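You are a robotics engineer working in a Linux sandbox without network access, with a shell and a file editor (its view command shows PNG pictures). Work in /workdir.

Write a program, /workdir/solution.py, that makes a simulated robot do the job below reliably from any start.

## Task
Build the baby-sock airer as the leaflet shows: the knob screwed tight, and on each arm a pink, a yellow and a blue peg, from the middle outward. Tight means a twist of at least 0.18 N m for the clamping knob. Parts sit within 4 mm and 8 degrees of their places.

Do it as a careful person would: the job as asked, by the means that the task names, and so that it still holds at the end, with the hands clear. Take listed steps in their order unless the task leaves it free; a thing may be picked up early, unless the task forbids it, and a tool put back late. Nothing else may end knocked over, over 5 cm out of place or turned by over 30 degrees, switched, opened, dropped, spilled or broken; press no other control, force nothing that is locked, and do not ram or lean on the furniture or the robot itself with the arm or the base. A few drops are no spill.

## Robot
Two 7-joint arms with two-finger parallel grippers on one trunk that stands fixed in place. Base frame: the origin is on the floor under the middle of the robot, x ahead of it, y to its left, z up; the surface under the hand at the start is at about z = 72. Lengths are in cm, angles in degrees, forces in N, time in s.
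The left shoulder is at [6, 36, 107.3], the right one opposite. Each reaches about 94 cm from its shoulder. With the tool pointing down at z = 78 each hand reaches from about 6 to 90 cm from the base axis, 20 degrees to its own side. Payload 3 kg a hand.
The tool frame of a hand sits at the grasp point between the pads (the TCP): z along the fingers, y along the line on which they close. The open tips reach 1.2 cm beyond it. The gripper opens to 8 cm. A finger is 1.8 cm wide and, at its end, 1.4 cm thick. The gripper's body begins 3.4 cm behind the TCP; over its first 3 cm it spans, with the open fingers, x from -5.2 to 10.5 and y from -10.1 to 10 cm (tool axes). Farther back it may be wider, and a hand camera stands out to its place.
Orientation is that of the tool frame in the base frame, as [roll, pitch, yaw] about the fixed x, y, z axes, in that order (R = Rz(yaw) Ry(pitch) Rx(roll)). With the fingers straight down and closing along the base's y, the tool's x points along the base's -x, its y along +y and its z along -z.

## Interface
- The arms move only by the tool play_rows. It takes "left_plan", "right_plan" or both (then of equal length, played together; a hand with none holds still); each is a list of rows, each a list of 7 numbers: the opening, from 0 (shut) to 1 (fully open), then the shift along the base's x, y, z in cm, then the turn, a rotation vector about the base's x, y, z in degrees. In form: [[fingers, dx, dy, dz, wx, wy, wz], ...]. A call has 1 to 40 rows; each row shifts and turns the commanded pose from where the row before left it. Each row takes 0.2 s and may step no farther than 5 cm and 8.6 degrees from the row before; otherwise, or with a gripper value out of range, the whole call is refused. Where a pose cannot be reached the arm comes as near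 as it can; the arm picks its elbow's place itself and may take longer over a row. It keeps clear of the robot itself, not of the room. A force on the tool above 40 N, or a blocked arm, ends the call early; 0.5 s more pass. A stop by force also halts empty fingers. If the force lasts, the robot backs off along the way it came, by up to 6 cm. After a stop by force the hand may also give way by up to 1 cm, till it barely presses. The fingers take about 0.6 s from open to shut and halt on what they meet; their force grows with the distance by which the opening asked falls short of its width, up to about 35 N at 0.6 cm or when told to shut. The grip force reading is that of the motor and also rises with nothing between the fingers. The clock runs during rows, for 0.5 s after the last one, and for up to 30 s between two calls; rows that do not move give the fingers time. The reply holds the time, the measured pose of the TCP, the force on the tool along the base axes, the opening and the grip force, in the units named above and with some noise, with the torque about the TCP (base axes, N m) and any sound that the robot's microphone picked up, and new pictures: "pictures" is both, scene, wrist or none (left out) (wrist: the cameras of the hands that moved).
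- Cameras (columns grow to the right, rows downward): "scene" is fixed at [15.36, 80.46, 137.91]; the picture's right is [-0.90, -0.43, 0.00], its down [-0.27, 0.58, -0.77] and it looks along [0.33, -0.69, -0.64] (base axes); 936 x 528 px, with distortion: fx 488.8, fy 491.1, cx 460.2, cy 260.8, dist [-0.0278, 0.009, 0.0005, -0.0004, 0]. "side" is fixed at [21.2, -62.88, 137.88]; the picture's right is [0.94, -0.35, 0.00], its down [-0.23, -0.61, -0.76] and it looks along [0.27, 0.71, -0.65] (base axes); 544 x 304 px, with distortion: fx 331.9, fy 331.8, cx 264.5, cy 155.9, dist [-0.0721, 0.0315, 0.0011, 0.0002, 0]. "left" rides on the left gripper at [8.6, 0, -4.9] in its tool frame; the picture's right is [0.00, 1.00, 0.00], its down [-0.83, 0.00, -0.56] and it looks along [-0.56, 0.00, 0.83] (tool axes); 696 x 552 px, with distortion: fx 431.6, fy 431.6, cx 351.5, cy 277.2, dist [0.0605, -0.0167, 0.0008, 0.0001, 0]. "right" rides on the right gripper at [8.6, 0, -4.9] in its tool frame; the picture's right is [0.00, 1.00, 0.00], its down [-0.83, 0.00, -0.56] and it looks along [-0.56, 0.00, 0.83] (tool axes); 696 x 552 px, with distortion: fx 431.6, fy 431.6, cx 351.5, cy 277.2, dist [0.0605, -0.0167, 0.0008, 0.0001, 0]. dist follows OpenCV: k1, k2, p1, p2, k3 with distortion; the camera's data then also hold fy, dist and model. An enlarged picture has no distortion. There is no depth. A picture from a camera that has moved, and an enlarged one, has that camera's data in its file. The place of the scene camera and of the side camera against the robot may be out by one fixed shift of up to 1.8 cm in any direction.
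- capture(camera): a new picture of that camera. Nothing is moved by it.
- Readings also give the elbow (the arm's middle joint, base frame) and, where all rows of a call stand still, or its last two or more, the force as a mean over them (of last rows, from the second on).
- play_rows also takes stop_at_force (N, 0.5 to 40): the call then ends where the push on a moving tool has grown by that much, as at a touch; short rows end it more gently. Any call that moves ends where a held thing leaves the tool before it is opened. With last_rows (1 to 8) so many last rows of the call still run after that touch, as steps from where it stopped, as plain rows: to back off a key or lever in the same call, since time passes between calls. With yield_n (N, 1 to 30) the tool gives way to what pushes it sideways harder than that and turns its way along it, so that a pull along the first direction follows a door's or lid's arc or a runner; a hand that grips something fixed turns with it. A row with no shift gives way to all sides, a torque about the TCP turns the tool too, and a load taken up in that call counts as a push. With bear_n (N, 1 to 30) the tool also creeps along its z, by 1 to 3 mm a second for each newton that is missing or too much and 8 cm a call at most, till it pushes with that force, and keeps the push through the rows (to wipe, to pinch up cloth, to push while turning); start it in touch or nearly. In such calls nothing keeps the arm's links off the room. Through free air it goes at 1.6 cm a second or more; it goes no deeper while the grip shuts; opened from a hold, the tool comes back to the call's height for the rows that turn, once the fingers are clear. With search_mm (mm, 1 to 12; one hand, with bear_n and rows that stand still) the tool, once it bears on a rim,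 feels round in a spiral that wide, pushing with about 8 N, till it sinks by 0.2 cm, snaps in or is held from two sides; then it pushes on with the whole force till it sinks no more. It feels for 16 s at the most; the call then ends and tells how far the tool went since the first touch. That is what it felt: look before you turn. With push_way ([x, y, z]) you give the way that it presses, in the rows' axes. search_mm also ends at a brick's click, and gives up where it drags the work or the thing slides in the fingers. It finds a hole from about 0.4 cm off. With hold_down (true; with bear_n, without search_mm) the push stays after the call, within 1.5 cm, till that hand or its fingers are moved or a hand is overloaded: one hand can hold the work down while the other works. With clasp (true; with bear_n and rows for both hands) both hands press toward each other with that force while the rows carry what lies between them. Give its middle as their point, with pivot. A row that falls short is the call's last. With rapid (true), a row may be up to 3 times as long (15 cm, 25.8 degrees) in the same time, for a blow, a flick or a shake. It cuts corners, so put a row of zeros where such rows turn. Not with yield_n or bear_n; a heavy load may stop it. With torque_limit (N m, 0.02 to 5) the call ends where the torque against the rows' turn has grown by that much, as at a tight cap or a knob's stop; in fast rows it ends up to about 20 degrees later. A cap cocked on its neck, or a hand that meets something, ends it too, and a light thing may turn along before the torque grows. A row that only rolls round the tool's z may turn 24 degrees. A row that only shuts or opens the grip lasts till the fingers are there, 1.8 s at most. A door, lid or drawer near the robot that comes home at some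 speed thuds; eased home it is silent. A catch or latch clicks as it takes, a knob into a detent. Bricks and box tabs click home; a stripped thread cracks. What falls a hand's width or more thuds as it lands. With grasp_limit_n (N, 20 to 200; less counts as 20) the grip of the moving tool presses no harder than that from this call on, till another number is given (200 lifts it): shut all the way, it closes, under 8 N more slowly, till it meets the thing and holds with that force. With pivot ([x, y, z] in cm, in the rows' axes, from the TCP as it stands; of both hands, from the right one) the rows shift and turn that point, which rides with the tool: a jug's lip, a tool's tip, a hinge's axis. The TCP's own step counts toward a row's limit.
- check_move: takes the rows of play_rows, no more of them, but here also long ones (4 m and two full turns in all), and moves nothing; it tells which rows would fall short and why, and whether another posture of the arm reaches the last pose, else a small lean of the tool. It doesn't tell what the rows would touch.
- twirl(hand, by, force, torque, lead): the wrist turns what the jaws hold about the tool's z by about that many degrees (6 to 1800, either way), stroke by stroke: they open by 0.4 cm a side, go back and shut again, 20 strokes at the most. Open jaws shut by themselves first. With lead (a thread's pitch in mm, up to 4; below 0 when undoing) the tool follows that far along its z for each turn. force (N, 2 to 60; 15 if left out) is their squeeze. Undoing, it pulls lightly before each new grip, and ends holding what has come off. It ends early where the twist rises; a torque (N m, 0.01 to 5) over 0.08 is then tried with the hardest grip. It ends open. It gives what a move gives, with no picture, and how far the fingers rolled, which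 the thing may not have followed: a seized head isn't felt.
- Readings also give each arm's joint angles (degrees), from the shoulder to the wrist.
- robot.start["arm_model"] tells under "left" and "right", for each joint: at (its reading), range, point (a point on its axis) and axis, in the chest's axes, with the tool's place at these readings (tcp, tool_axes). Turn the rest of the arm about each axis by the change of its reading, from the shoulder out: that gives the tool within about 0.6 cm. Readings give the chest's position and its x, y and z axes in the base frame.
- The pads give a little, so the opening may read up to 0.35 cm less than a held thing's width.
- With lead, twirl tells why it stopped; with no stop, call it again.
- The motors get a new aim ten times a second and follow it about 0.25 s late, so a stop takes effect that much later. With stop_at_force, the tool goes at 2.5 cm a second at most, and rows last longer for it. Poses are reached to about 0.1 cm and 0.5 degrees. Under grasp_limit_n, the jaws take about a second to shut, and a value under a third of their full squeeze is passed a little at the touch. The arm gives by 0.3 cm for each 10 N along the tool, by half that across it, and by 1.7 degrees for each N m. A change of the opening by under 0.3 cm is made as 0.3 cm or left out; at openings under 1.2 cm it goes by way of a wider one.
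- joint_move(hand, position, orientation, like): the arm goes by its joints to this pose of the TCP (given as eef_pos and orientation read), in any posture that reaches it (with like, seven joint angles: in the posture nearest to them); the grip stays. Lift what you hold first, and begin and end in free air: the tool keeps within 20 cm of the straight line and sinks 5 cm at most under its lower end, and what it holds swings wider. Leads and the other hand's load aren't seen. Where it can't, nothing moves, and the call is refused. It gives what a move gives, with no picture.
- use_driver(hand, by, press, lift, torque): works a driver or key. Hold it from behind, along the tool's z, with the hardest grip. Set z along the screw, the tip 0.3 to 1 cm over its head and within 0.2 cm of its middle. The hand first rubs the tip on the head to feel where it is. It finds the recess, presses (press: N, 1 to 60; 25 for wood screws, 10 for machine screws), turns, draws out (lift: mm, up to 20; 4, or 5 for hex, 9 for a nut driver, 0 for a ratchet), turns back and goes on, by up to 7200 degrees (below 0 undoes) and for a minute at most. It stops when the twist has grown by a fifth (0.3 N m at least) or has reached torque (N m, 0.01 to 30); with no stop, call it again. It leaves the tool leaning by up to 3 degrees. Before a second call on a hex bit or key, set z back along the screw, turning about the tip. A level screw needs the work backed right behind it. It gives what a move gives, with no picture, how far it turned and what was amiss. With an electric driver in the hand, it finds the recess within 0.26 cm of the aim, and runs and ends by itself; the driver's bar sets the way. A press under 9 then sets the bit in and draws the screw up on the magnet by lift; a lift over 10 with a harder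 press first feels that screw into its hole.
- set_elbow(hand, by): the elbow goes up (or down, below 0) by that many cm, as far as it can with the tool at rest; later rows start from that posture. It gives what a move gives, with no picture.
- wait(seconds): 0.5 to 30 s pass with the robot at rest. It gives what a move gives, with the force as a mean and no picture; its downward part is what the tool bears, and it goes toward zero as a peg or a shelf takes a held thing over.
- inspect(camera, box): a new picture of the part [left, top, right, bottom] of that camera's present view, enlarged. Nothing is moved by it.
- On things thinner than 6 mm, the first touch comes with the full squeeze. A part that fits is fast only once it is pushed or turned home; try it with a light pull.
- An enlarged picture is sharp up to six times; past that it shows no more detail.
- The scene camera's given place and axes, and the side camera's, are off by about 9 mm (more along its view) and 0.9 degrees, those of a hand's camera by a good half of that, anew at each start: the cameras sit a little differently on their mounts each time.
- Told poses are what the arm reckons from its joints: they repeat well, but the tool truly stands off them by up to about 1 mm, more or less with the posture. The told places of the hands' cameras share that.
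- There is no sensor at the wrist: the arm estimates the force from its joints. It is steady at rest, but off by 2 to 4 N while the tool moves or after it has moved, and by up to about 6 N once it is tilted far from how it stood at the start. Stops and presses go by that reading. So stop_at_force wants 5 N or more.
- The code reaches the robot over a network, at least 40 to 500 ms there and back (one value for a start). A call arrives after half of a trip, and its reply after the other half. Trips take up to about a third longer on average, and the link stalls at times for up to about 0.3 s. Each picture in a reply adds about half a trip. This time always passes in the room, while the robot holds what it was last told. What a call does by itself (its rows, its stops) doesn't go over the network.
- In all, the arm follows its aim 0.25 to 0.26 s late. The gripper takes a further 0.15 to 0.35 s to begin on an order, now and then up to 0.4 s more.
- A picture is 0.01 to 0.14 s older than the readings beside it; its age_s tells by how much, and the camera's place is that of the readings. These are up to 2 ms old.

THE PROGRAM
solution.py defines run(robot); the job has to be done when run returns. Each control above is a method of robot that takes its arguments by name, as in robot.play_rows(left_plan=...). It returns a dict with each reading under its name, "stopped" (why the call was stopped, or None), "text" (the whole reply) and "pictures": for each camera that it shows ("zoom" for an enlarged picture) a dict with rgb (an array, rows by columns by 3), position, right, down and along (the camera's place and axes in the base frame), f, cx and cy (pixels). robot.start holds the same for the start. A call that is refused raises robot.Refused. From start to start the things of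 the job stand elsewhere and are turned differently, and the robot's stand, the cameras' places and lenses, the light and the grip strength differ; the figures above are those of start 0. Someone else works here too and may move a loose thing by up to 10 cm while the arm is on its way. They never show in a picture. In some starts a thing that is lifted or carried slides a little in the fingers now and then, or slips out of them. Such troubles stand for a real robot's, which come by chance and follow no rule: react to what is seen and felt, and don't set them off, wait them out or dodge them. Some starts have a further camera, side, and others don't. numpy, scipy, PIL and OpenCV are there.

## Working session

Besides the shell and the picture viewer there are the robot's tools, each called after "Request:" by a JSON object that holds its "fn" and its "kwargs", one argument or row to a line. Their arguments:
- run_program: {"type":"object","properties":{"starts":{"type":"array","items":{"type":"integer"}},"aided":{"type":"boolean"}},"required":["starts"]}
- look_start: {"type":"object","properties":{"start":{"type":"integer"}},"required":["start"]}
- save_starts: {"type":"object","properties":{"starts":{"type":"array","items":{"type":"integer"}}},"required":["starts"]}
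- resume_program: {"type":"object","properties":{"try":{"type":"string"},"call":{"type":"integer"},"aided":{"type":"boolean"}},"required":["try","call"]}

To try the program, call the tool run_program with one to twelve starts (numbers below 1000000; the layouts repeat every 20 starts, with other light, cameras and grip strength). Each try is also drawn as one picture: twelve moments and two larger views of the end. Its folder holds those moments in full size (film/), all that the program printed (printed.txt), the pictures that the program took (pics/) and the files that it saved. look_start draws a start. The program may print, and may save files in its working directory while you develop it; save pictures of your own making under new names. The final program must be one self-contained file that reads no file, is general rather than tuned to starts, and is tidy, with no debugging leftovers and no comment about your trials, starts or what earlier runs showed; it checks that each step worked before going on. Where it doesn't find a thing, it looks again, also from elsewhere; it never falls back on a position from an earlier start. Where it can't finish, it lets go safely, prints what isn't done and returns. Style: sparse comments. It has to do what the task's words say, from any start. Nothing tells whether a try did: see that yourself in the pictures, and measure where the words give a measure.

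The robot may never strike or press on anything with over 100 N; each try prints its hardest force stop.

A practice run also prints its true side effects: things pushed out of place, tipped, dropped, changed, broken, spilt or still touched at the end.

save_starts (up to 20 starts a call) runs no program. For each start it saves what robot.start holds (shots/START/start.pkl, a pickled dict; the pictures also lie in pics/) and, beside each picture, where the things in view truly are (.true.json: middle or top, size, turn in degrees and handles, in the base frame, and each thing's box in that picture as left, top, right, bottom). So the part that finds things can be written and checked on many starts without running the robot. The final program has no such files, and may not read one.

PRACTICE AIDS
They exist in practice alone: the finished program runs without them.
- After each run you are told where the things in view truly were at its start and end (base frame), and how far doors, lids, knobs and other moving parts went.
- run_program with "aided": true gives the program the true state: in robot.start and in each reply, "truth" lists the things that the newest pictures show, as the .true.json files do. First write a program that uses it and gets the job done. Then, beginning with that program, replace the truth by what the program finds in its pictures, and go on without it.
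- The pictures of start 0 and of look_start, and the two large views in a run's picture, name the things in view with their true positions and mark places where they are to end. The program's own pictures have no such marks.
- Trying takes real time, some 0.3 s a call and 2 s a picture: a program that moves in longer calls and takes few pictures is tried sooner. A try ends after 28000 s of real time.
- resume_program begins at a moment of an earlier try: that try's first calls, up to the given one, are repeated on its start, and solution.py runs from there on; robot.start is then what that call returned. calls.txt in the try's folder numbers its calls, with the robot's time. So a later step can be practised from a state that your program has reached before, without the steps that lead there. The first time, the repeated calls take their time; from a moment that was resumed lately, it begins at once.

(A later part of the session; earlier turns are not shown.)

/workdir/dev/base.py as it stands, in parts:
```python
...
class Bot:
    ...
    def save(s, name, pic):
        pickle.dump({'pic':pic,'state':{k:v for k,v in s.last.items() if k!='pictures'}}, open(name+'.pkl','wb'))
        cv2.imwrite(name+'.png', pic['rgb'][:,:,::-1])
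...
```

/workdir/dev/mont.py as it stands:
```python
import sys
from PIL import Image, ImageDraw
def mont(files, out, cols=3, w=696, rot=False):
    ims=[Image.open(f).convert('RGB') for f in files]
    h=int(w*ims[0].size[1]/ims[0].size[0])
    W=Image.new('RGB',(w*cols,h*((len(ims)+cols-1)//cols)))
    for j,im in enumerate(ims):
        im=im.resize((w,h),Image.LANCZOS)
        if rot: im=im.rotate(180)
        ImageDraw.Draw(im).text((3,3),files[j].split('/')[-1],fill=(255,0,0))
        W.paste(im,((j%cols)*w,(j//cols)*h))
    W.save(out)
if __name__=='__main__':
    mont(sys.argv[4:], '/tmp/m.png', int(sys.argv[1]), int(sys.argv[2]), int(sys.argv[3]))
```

View /tmp/m1.png

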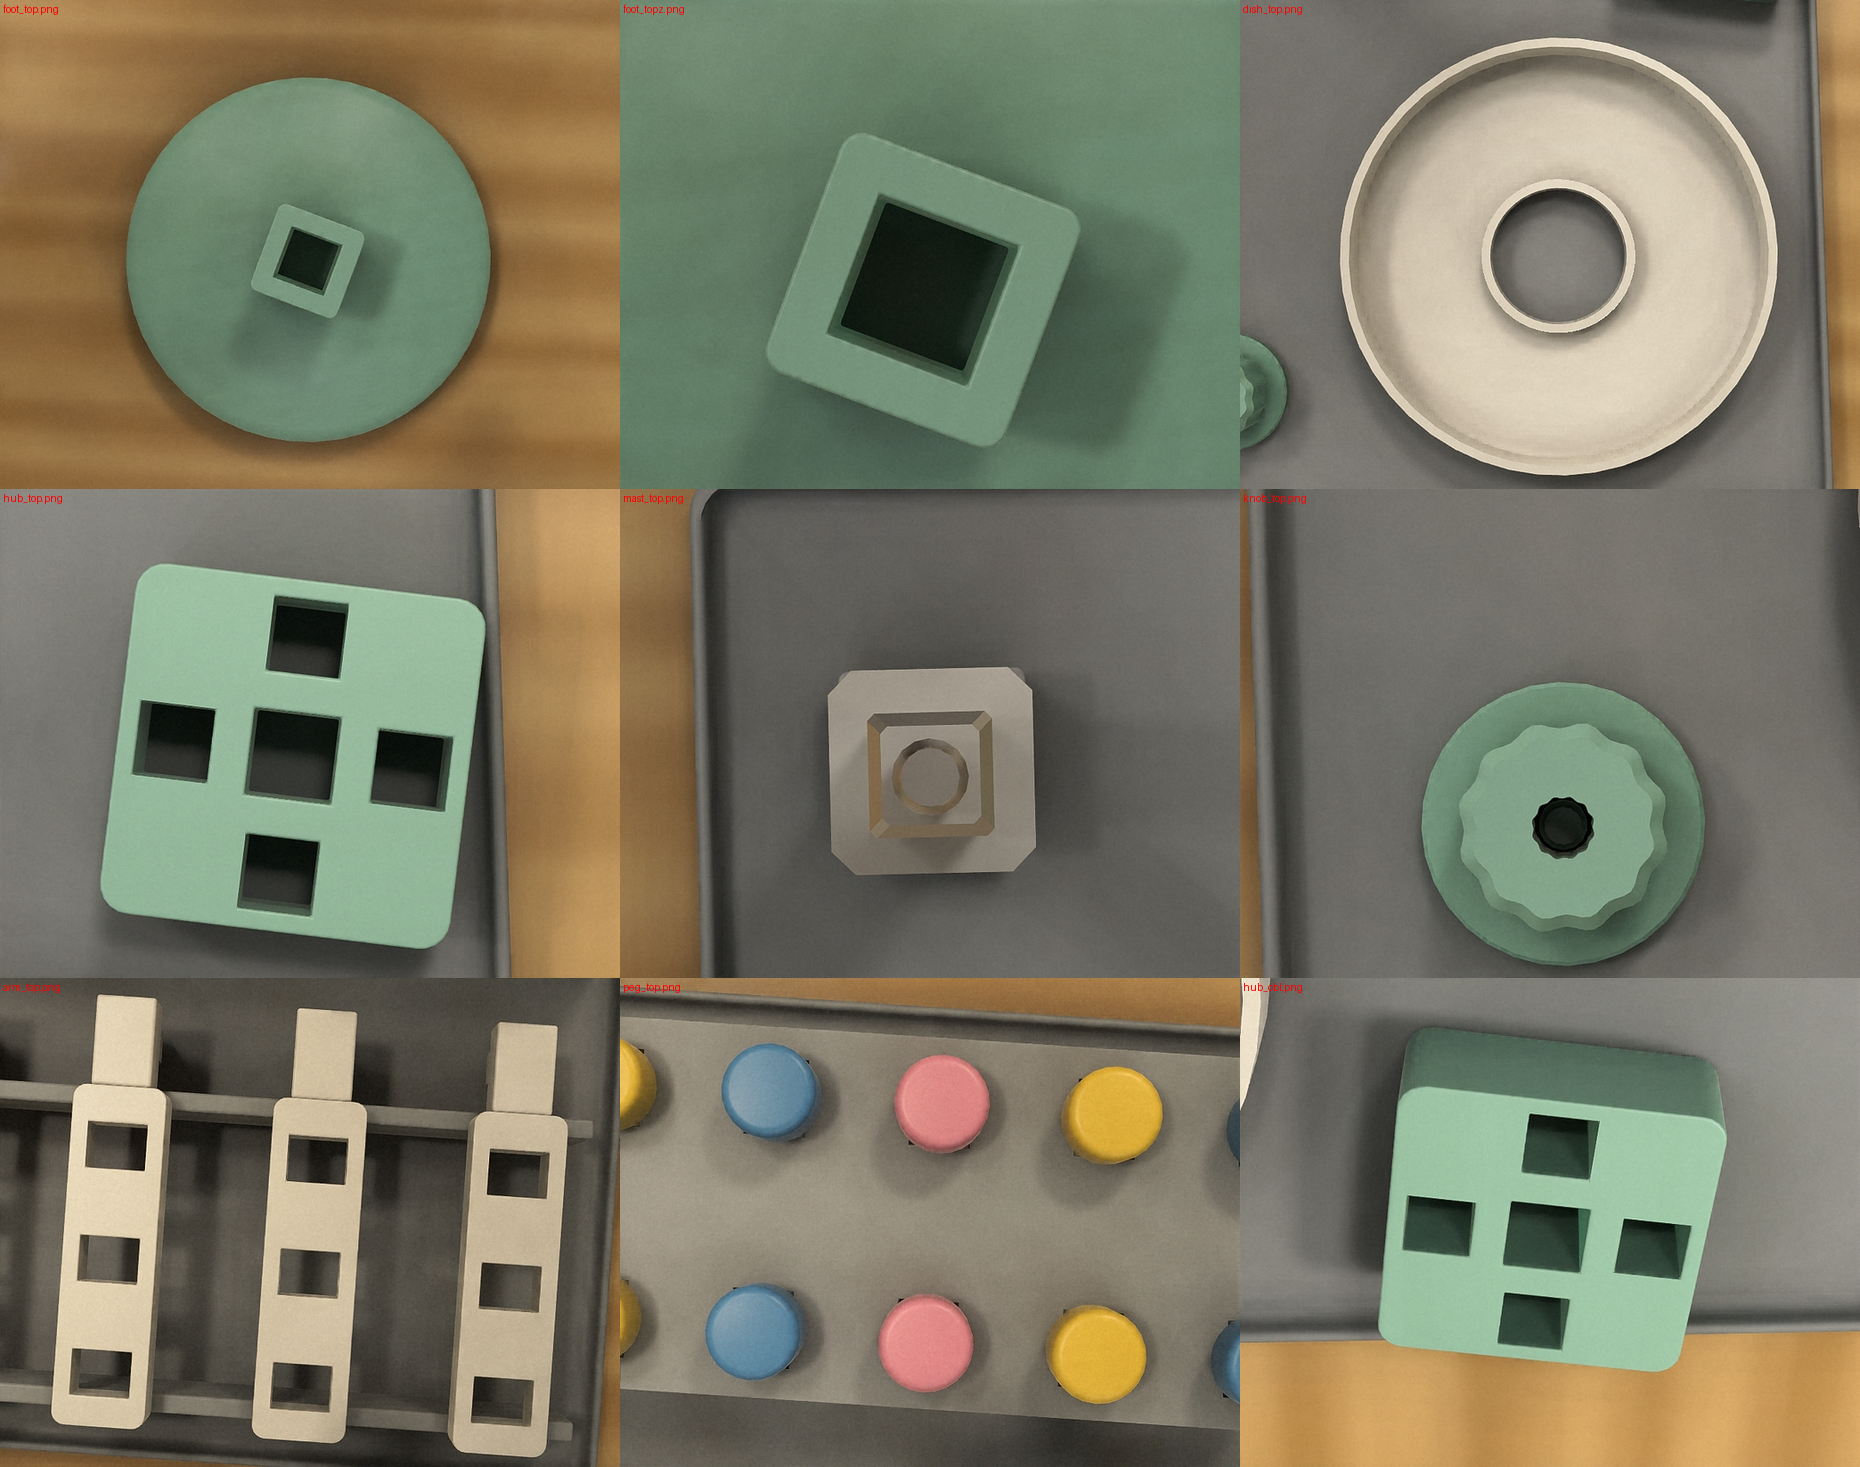

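View /tmp/m.png

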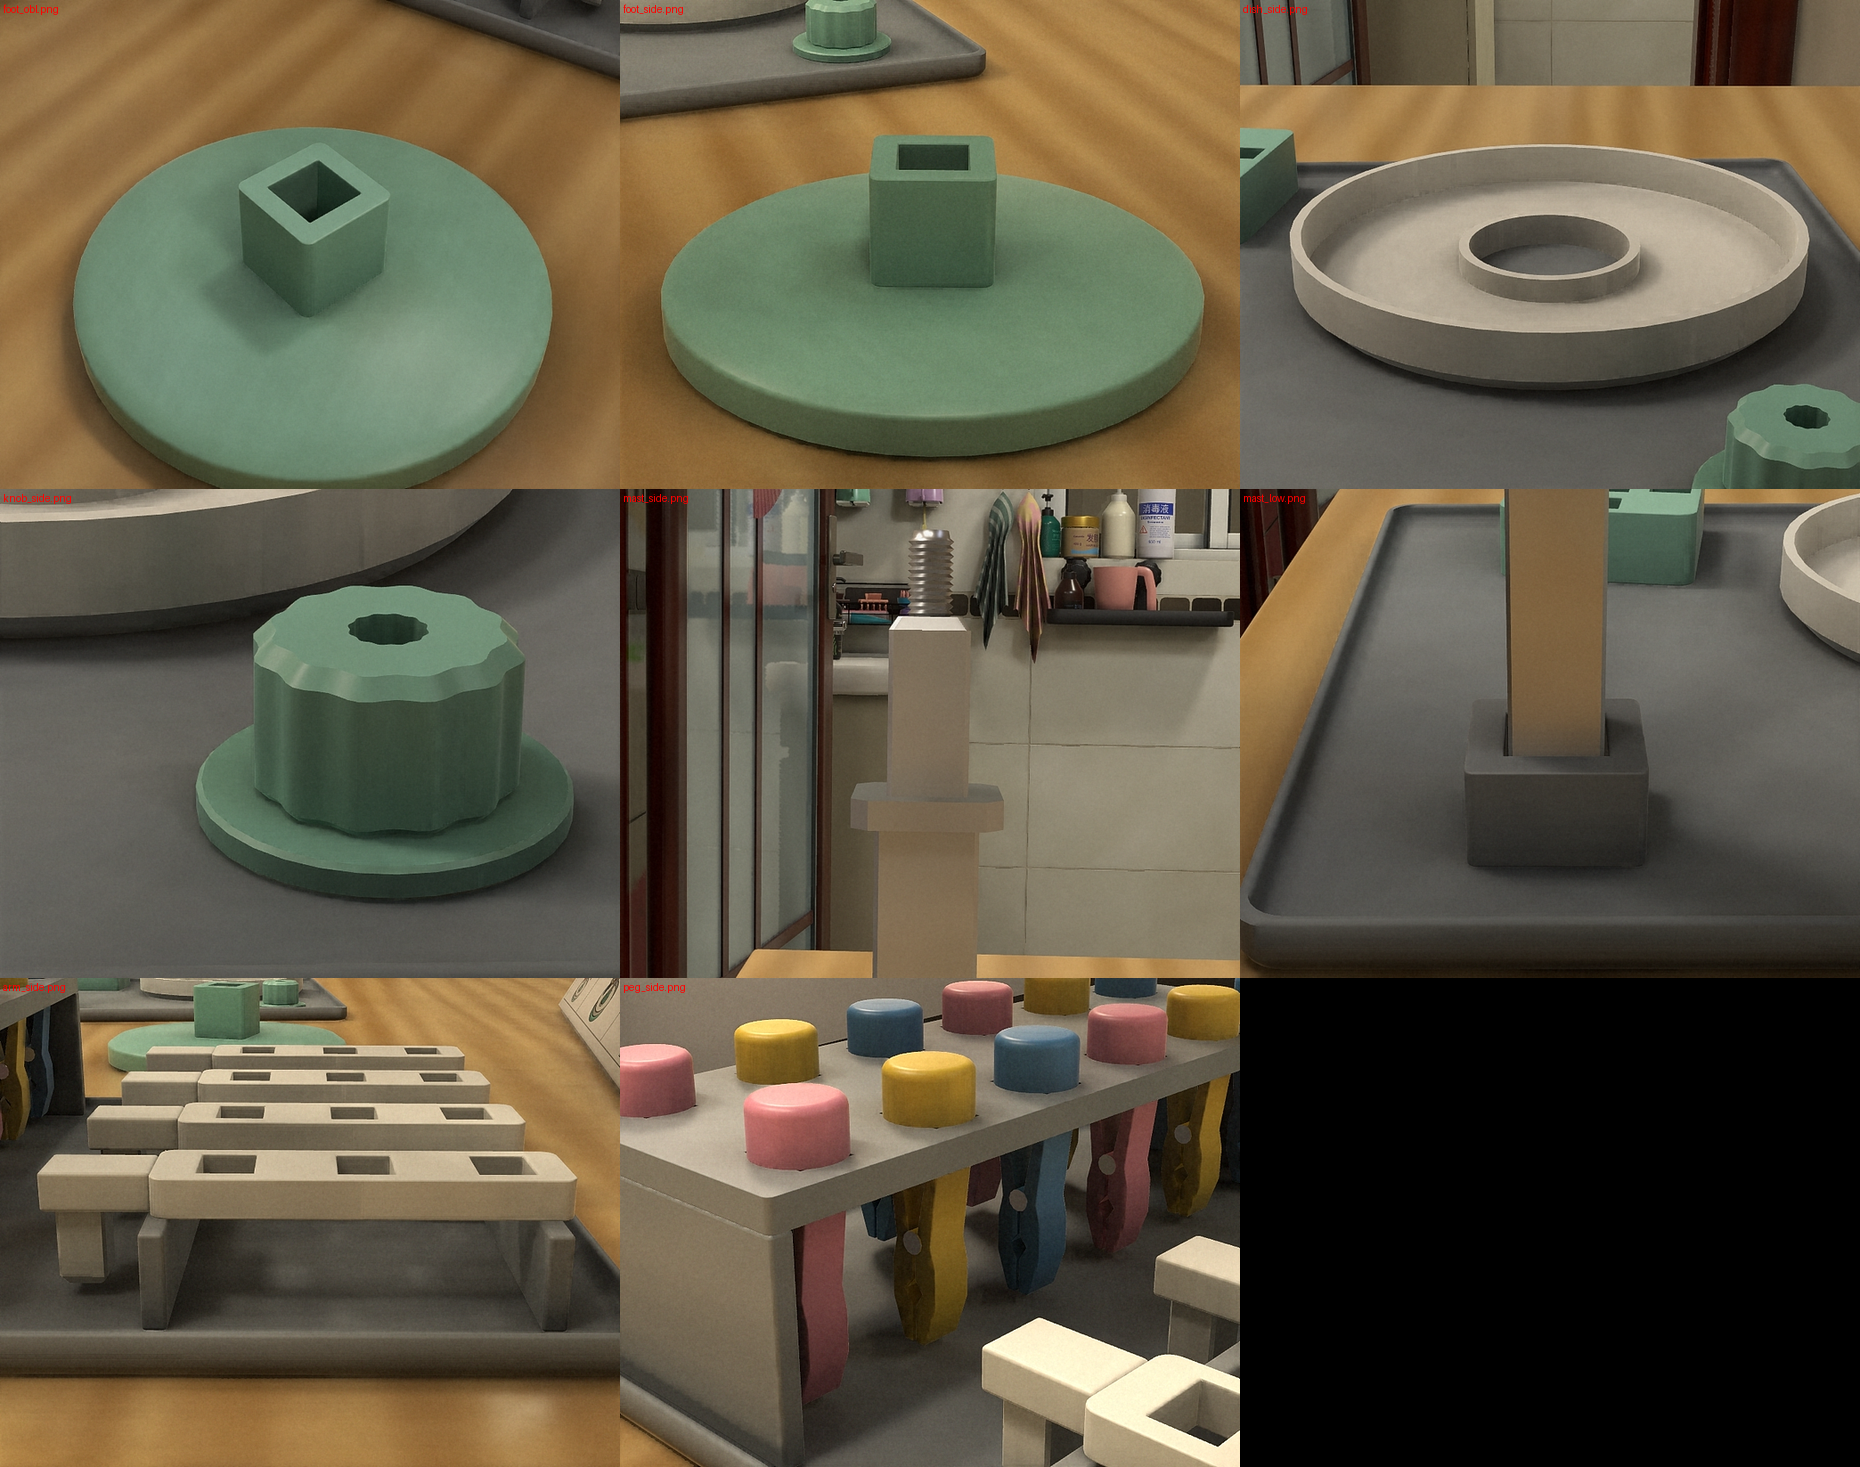

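```bash
cd /workdir; python3 dev/mont.py 7 250 0 $(for i in $(seq 0 19); do echo shots/$i/pics/000_left.png; done) $(for i in $(seq 0 14); do echo shots/$i/pics/000_right.png; done); python3 -c "
import pickle,numpy as np
np.set_printoptions(precision=4,suppress=True,linewidth=200)
for h in ('left','right'):
  A=[]
  for i in range(20):
    s=pickle.load(open(f'shots/{i}/start.pkl','rb'))
    m=s['arm_model'][h]; p=s['pictures'][h]
    R=np.array(m['tool_axes']).T; t=np.array(m['tcp'])+[0,0,107.3]
    C=np.c_[p['right'],p['down'],p['along']]
    A.append(np.r_[R.T@(p['position']-t),(R.T@C).T.ravel()])
  A=np.array(A); print(A.mean(0)); print(A.std(0))
"
```

```text
[ 8.6042  0.0132 -4.8835  0.0001  1.      0.0001 -0.8269  0.0002 -0.5623 -0.5623 -0.      0.8269]
[0.043  0.0328 0.0117 0.001  0.     0.0009 0.0005 0.001  0.0007 0.0007 0.0009 0.0005]
[ 8.5921  0.0131 -4.8626  0.0001  1.      0.0002 -0.8269  0.0002 -0.5623 -0.5623 -0.      0.8269]
[0.0685 0.0709 0.0104 0.001  0.     0.0009 0.0004 0.001  0.0007 0.0007 0.0009 0.0004]
```

View /tmp/m.png

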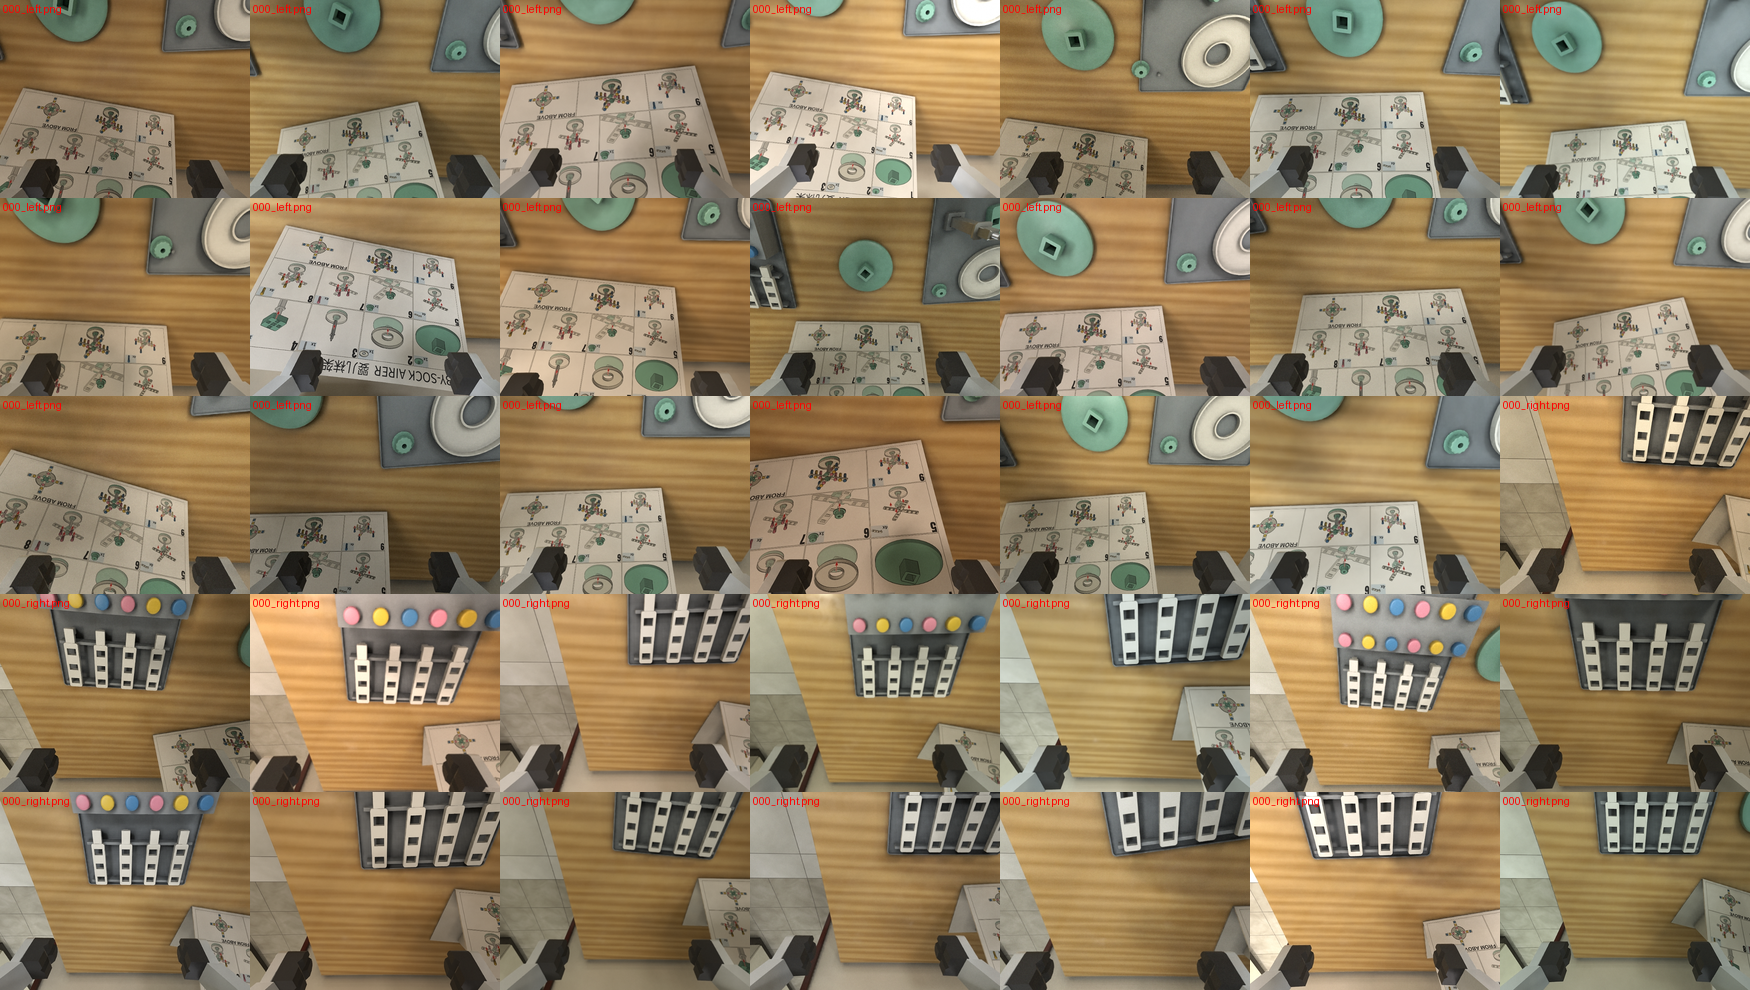

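```bash
cd /workdir; python3 -c "
from PIL import Image
W=Image.new('RGB',(1500,500))
for j,(i,c) in enumerate([(4,(415,195)),(7,(480,145)),(15,(425,135))]):
    im=Image.open(f'shots/{i}/pics/000_left.png').crop((c[0]-70,c[1]-70,c[0]+70,c[1]+70)).resize((500,500),Image.LANCZOS)
    W.paste(im,(j*500,0))
W.save('/tmp/m.png')"
```

```text
(no output)
```

View /tmp/m.png

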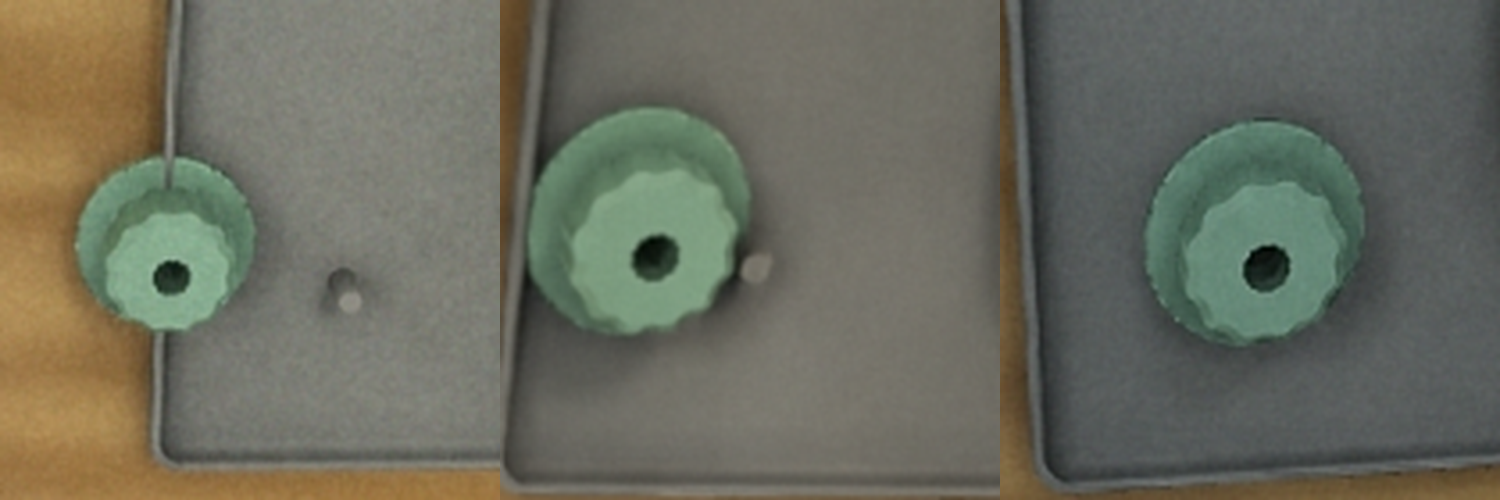

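```bash
cd /workdir; cat > dev/rough.py <<'EOF'
import pickle, numpy as np, cv2, itertools
from scipy.optimize import least_squares
from scipy.spatial.transform import Rotation as Rot
np.set_printoptions(precision=3,suppress=True,linewidth=200)
D='runs/003_start0/'
def load(n): return pickle.load(open(D+n+'.pkl','rb'))['pic']
def pose(p,x):
    C=np.c_[p['right'],p['down'],p['along']]
    return C@Rot.from_rotvec(x[3:]).as_matrix(), p['position']+C@x[:3]
def cal(names):
    P=[load(n) for n in names]; sift=cv2.SIFT_create(4000,contrastThreshold=0.02); F=[]
    for p in P:
        k,d=sift.detectAndCompute(cv2.cvtColor(p['rgb'],cv2.COLOR_RGB2GRAY),None)
        uv=np.float32([q.pt for q in k]); K=np.array([[p['f'],0,p['cx']],[0,p['fy'],p['cy']],[0,0,1]])
        ok=uv[:,1]<415
        n=cv2.undistortPoints(uv[:,None],K,p['dist'])[:,0]
        F.append((np.c_[n,np.ones(len(n))][ok],d[ok]))
    M=[]
    for i,j in itertools.combinations(range(len(P)),2):
        m=cv2.BFMatcher().knnMatch(F[i][1],F[j][1],k=2)
        g=[(a.queryIdx,a.trainIdx) for a,b in m if a.distance<0.75*b.distance]
        if g: g=np.array(g); M.append((i,j,F[i][0][g[:,0]],F[j][0][g[:,1]]))
    def res(x):
        r=[]
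        for i,j,a,b in M:
            Ri,ci=pose(P[i],x);Rj,cj=pose(P[j],x)
            A=a@Ri.T;B=b@Rj.T;n=np.cross(cj-ci,A);n/=np.linalg.norm(n,axis=1)[:,None]
            r.append((n*B).sum(1)*431)
        return np.concatenate(r)
    x=np.zeros(6)
    for s in (10,3,1,.5): x=least_squares(res,x,loss='cauchy',f_scale=s).x
    r=res(x); print(x[:3],np.degrees(x[3:]),len(r),(abs(r)<1).sum()); return x
XL=cal(['c%d'%i for i in range(9)]); XR=cal(['d%d'%i for i in range(5)])
def ray(n,uv,x,rot=False):
    p=load(n); h,w=p['rgb'].shape[:2]; uv=np.array(uv,float); uv=np.c_[uv[:,0]%620,uv[:,1]%489]*w/620
    if rot: uv=np.array([w,h])-uv
    R,c=pose(p,x); return c,np.c_[(uv[:,0]-p['cx'])/p['f'],(uv[:,1]-p['cy'])/p['f'],np.ones(len(uv))]@R.T
def pl(n,uv,x,o,yaw,axis,val,rot=False):
    c,d=ray(n,uv,x,rot); R=Rot.from_euler('z',yaw,degrees=True).as_matrix(); c=R.T@(c-o); d=d@R
    print(n); print(c+d*((val-c[axis])/d[:,axis])[:,None])
pl('foot_topz',[(881,194),(1020,245),(969,385),(828,333),(967,168),(1040,329),(878,411),(803,248)],XL,[46.9,9.1,72],-20,2,4.6)
pl('foot_top',[(127,259),(491,259)],XL,[46.9,9.1,72],0,2,1.3)
pl('foot_side',[(932,416),(932,457)],XR,[46.9,9.1,72],70,0,-7.2,1)
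pl('foot_side',[(932,287),(932,176)],XR,[46.9,9.1,72],70,0,-1.55,1)
pl('dish_top',[(1340,256),(1349,256),(1778,256),(1769,256)],XL,[46.3,44,72.5],0,2,1.8)
pl('dish_top',[(1482,256),(1491,256),(1636,256),(1627,256)],XL,[46.3,44,72.5],0,2,1.1)
pl('dish_side',[(1549,332),(1549,382)],XL,[46.3,44,72.5],90,0,-7.5,1)
pl('dish_side',[(1549,280),(1549,302)],XL,[46.3,44,72.5],90,0,-2.7,1)
pl('hub_top',[(255,707),(342,717),(331,805),(244,793),(274,596),(349,605),(341,679),(266,669),(318,581),(118,735),(468,780),(270,930)],XL,[33.9,49.4,72.5],83,2,2.2)
pl('mast_side',[(930,530),(908,570),(953,570)],XL,[32.8,31.6,72.5],92,0,0,1)
pl('mast_side',[(930,617),(930,630),(888,640),(970,640),(930,795)],XL,[32.8,31.6,72.5],92,0,-.6,1)
pl('mast_side',[(930,801),(930,831),(866,815),(990,815)],XL,[32.8,31.6,72.5],92,0,-1.3,1)
pl('mast_low',[(1508,700),(1604,700),(1513,700),(1599,700)],XL,[32.8,31.6,72.5],92,0,-.8,1)
pl('mast_low',[(1465,772),(1648,772),(1467,864)],XL,[32.8,31.6,72.5],92,0,-1.45,1)
pl('mast_top',[(829,770),(1034,770),(828,695),(851,671)],XL,[32.8,31.6,72.5],2,2,12.5)
pl('mast_top',[(868,770),(993,770),(880,770),(981,770)],XL,[32.8,31.6,72.5],2,2,15.2)
pl('knob_top',[(1422,824),(1704,824),(1563,682),(1563,965)],XL,[50.5,32,72.5],0,2,.4)
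pl('knob_top',[(1459,824),(1667,824),(1475,824),(1651,824),(1533,826),(1594,826)],XL,[50.5,32,72.5],0,2,2.2)
pl('knob_side',[(388,675)],XL,[51.5,32,72.5],90,0,-1.15,1)
pl('knob_side',[(388,702),(388,833)],XL,[51.5,32,72.5],90,0,-1.4,1)
pl('knob_side',[(388,874),(388,897)],XL,[51.5,32,72.5],90,0,-2,1)
pl('arm_top',[(298,1009),(358,1012),(294,1097),(354,1100),(273,1110),(366,1115),(288,1135),(348,1139),(346,1185),(286,1181),(280,1248),(340,1252),(338,1297),(272,1362),(332,1366),(330,1411),(298,1441)],XR,[49.9,-17.6,72.9],-4,2,3)
pl('arm_side',[(38,1175),(40,1210),(148,1175)],XR,[49.1,-29.6,72.9],-4,1,-.85,1)
pl('arm_side',[(57,1215),(102,1215),(60,1276),(104,1276),(66,1283)],XR,[49.1,-29.6,72.9],-4,1,-.55,1)
pl('arm_side',[(360,1181),(360,1219),(138,1235),(163,1235),(163,1328),(545,1235),(575,1235)],XR,[49.1,-29.6,72.9],-4,1,-1.4,1)
pl('peg_top',[(911,1143),(970,1147),(898,1296),(960,1300)],XR,[35.5,-17.7,72.9],-4,2,5.8)
pl('peg_top',[(895,1104),(990,1104),(879,1342),(973,1342),(722,1092),(819,1092)],XR,[35.5,-17.7,72.9],-4,2,6.9)
EOF
python3 dev/rough.py
```

```text
[ 0.584 -0.055 -0.997] [ 0.105 -1.127 -0.502] 1055 146
[ 21.685 -20.068   6.704] [-17.373  -8.957   2.777] 298 11
foot_topz
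[[-0.579 -0.858  4.6  ]
 [-0.59   1.084  4.6  ]
 [ 1.363  1.101  4.6  ]
 [ 1.374 -0.871  4.6  ]
 [-1.293  0.079  4.6  ]
 [ 0.349  1.714  4.6  ]
 [ 2.102  0.103  4.6  ]
 [ 0.444 -1.57   4.6  ]]
foot_top
[[ 0.47  -7.57   1.3  ]
 [ 0.337  7.301  1.3  ]]
foot_side
[[ -7.2    17.12  -11.305]
 [ -7.2    17.12  -12.209]]
foot_side
[[-1.55  16.203 -9.454]
 [-1.55  16.201 -6.625]]
dish_top
[[ 0.367 -7.876  1.8  ]
 [ 0.365 -7.552  1.8  ]
 [ 0.27   7.682  1.8  ]
 [ 0.272  7.366  1.8  ]]
dish_top
[[ 0.34  -2.862  1.1  ]
 [ 0.338 -2.534  1.1  ]
 [ 0.305  2.725  1.1  ]
 [ 0.307  2.4    1.1  ]]
dish_side
[[-7.5   -0.093  2.109]
 [-7.5   -0.111  0.741]]
dish_side
[[-2.7   -0.188  1.336]
 [-2.7   -0.197  0.645]]
hub_top
[[-0.896  0.451  2.2  ]
 [ 0.621  0.473  2.2  ]
 [ 0.627 -1.063  2.2  ]
 [-0.894 -1.051  2.2  ]
 [-0.816  2.4    2.2  ]
 [ 0.492  2.411  2.2  ]
 [ 0.519  1.123  2.2  ]
 [-0.791  1.129  2.2  ]
 [-0.094  2.755  2.2  ]
 [-3.191 -0.335  2.2  ]
 [ 2.921 -0.329  2.2  ]
 [-0.143 -3.346  2.2  ]]
mast_side
[[ 0.     0.006 17.191]
 [ 0.     0.394 16.456]
 [ 0.    -0.431 16.474]]
mast_side
[[-0.6   -0.015 15.605]
 [-0.6   -0.02  15.373]
 [-0.6    0.731 15.178]
 [-0.6   -0.743 15.208]
 [-0.6   -0.082 12.388]]
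mast_side
[[-1.3   -0.068 12.373]
 [-1.3   -0.079 11.839]
 [-1.3    1.055 12.104]
 [-1.3   -1.133 12.143]]
mast_low
[[-0.8    0.855  3.405]
 [-0.8   -0.993  3.411]
 [-0.8    0.759  3.405]
 [-0.8   -0.896  3.411]]
mast_low
[[-1.45   1.674  2.181]
 [-1.45  -1.838  2.19 ]
 [-1.45   1.668  0.139]]
mast_top
[[ 0.296 -1.422 12.5  ]
 [ 0.352  1.274 12.5  ]
 [-0.691 -1.415 12.5  ]
 [-1.001 -1.105 12.5  ]]
mast_top
[[ 0.272 -0.757 15.2  ]
 [ 0.302  0.71  15.2  ]
 [ 0.275 -0.616 15.2  ]
 [ 0.299  0.569 15.2  ]]
knob_top
[[ 1.084 -2.112  0.4  ]
 [ 1.055  2.193  0.4  ]
 [-1.098  0.03   0.4  ]
 [ 3.221  0.057  0.4  ]]
knob_top
[[ 1.024 -1.432  2.2  ]
 [ 1.004  1.581  2.2  ]
 [ 1.023 -1.2    2.2  ]
 [ 1.005  1.35   2.2  ]
 [ 1.046 -0.358  2.2  ]
 [ 1.04   0.525  2.2  ]]
knob_side
[[-1.15   0.264  2.645]]
knob_side
[[-1.4    0.269  2.442]
 [-1.4    0.217  0.87 ]]
knob_side
[[-2.     0.238  0.692]
 [-2.     0.229  0.409]]
arm_top
[[-20.748  17.512   3.   ]
 [-20.696  18.782   3.   ]
 [-18.891  17.415   3.   ]
 [-18.856  18.728   3.   ]
 [-18.595  16.944   3.   ]
 [-18.537  18.994   3.   ]
 [-18.047  17.275   3.   ]
 [-17.998  18.61    3.   ]
 [-16.954  18.58    3.   ]
 [-16.994  17.22    3.   ]
 [-15.387  17.063   3.   ]
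 [-15.362  18.462   3.   ]
 [-14.245  18.428   3.   ]
 [-12.44   16.831   3.   ]
 [-12.445  18.301   3.   ]
 [-11.216  18.261   3.   ]
 [-10.297  17.462   3.   ]]
arm_side
[[-23.764  -0.85  -10.851]
 [-23.737  -0.85  -11.633]
 [-21.339  -0.85  -10.881]]
arm_side
[[-23.392  -0.55  -11.754]
 [-22.391  -0.55  -11.772]
 [-23.354  -0.55  -13.139]
 [-22.374  -0.55  -13.166]
 [-23.224  -0.55  -13.302]]
arm_side
[[-16.547  -1.4   -11.092]
 [-16.561  -1.4   -11.962]
 [-21.588  -1.4   -12.222]
 [-21.04   -1.4   -12.233]
 [-21.079  -1.4   -14.304]
 [-12.102  -1.4   -12.424]
 [-11.352  -1.4   -12.44 ]]
peg_top
[[-17.663  17.585   5.8  ]
 [-17.623  18.642   5.8  ]
 [-14.712  17.307   5.8  ]
 [-14.697  18.481   5.8  ]]
peg_top
[[-18.569  17.51    6.9  ]
 [-18.606  19.078   6.9  ]
 [-14.259  17.154   6.9  ]
 [-14.367  18.843   6.9  ]
 [-18.702  14.548   6.9  ]
 [-18.739  16.231   6.9  ]]
```

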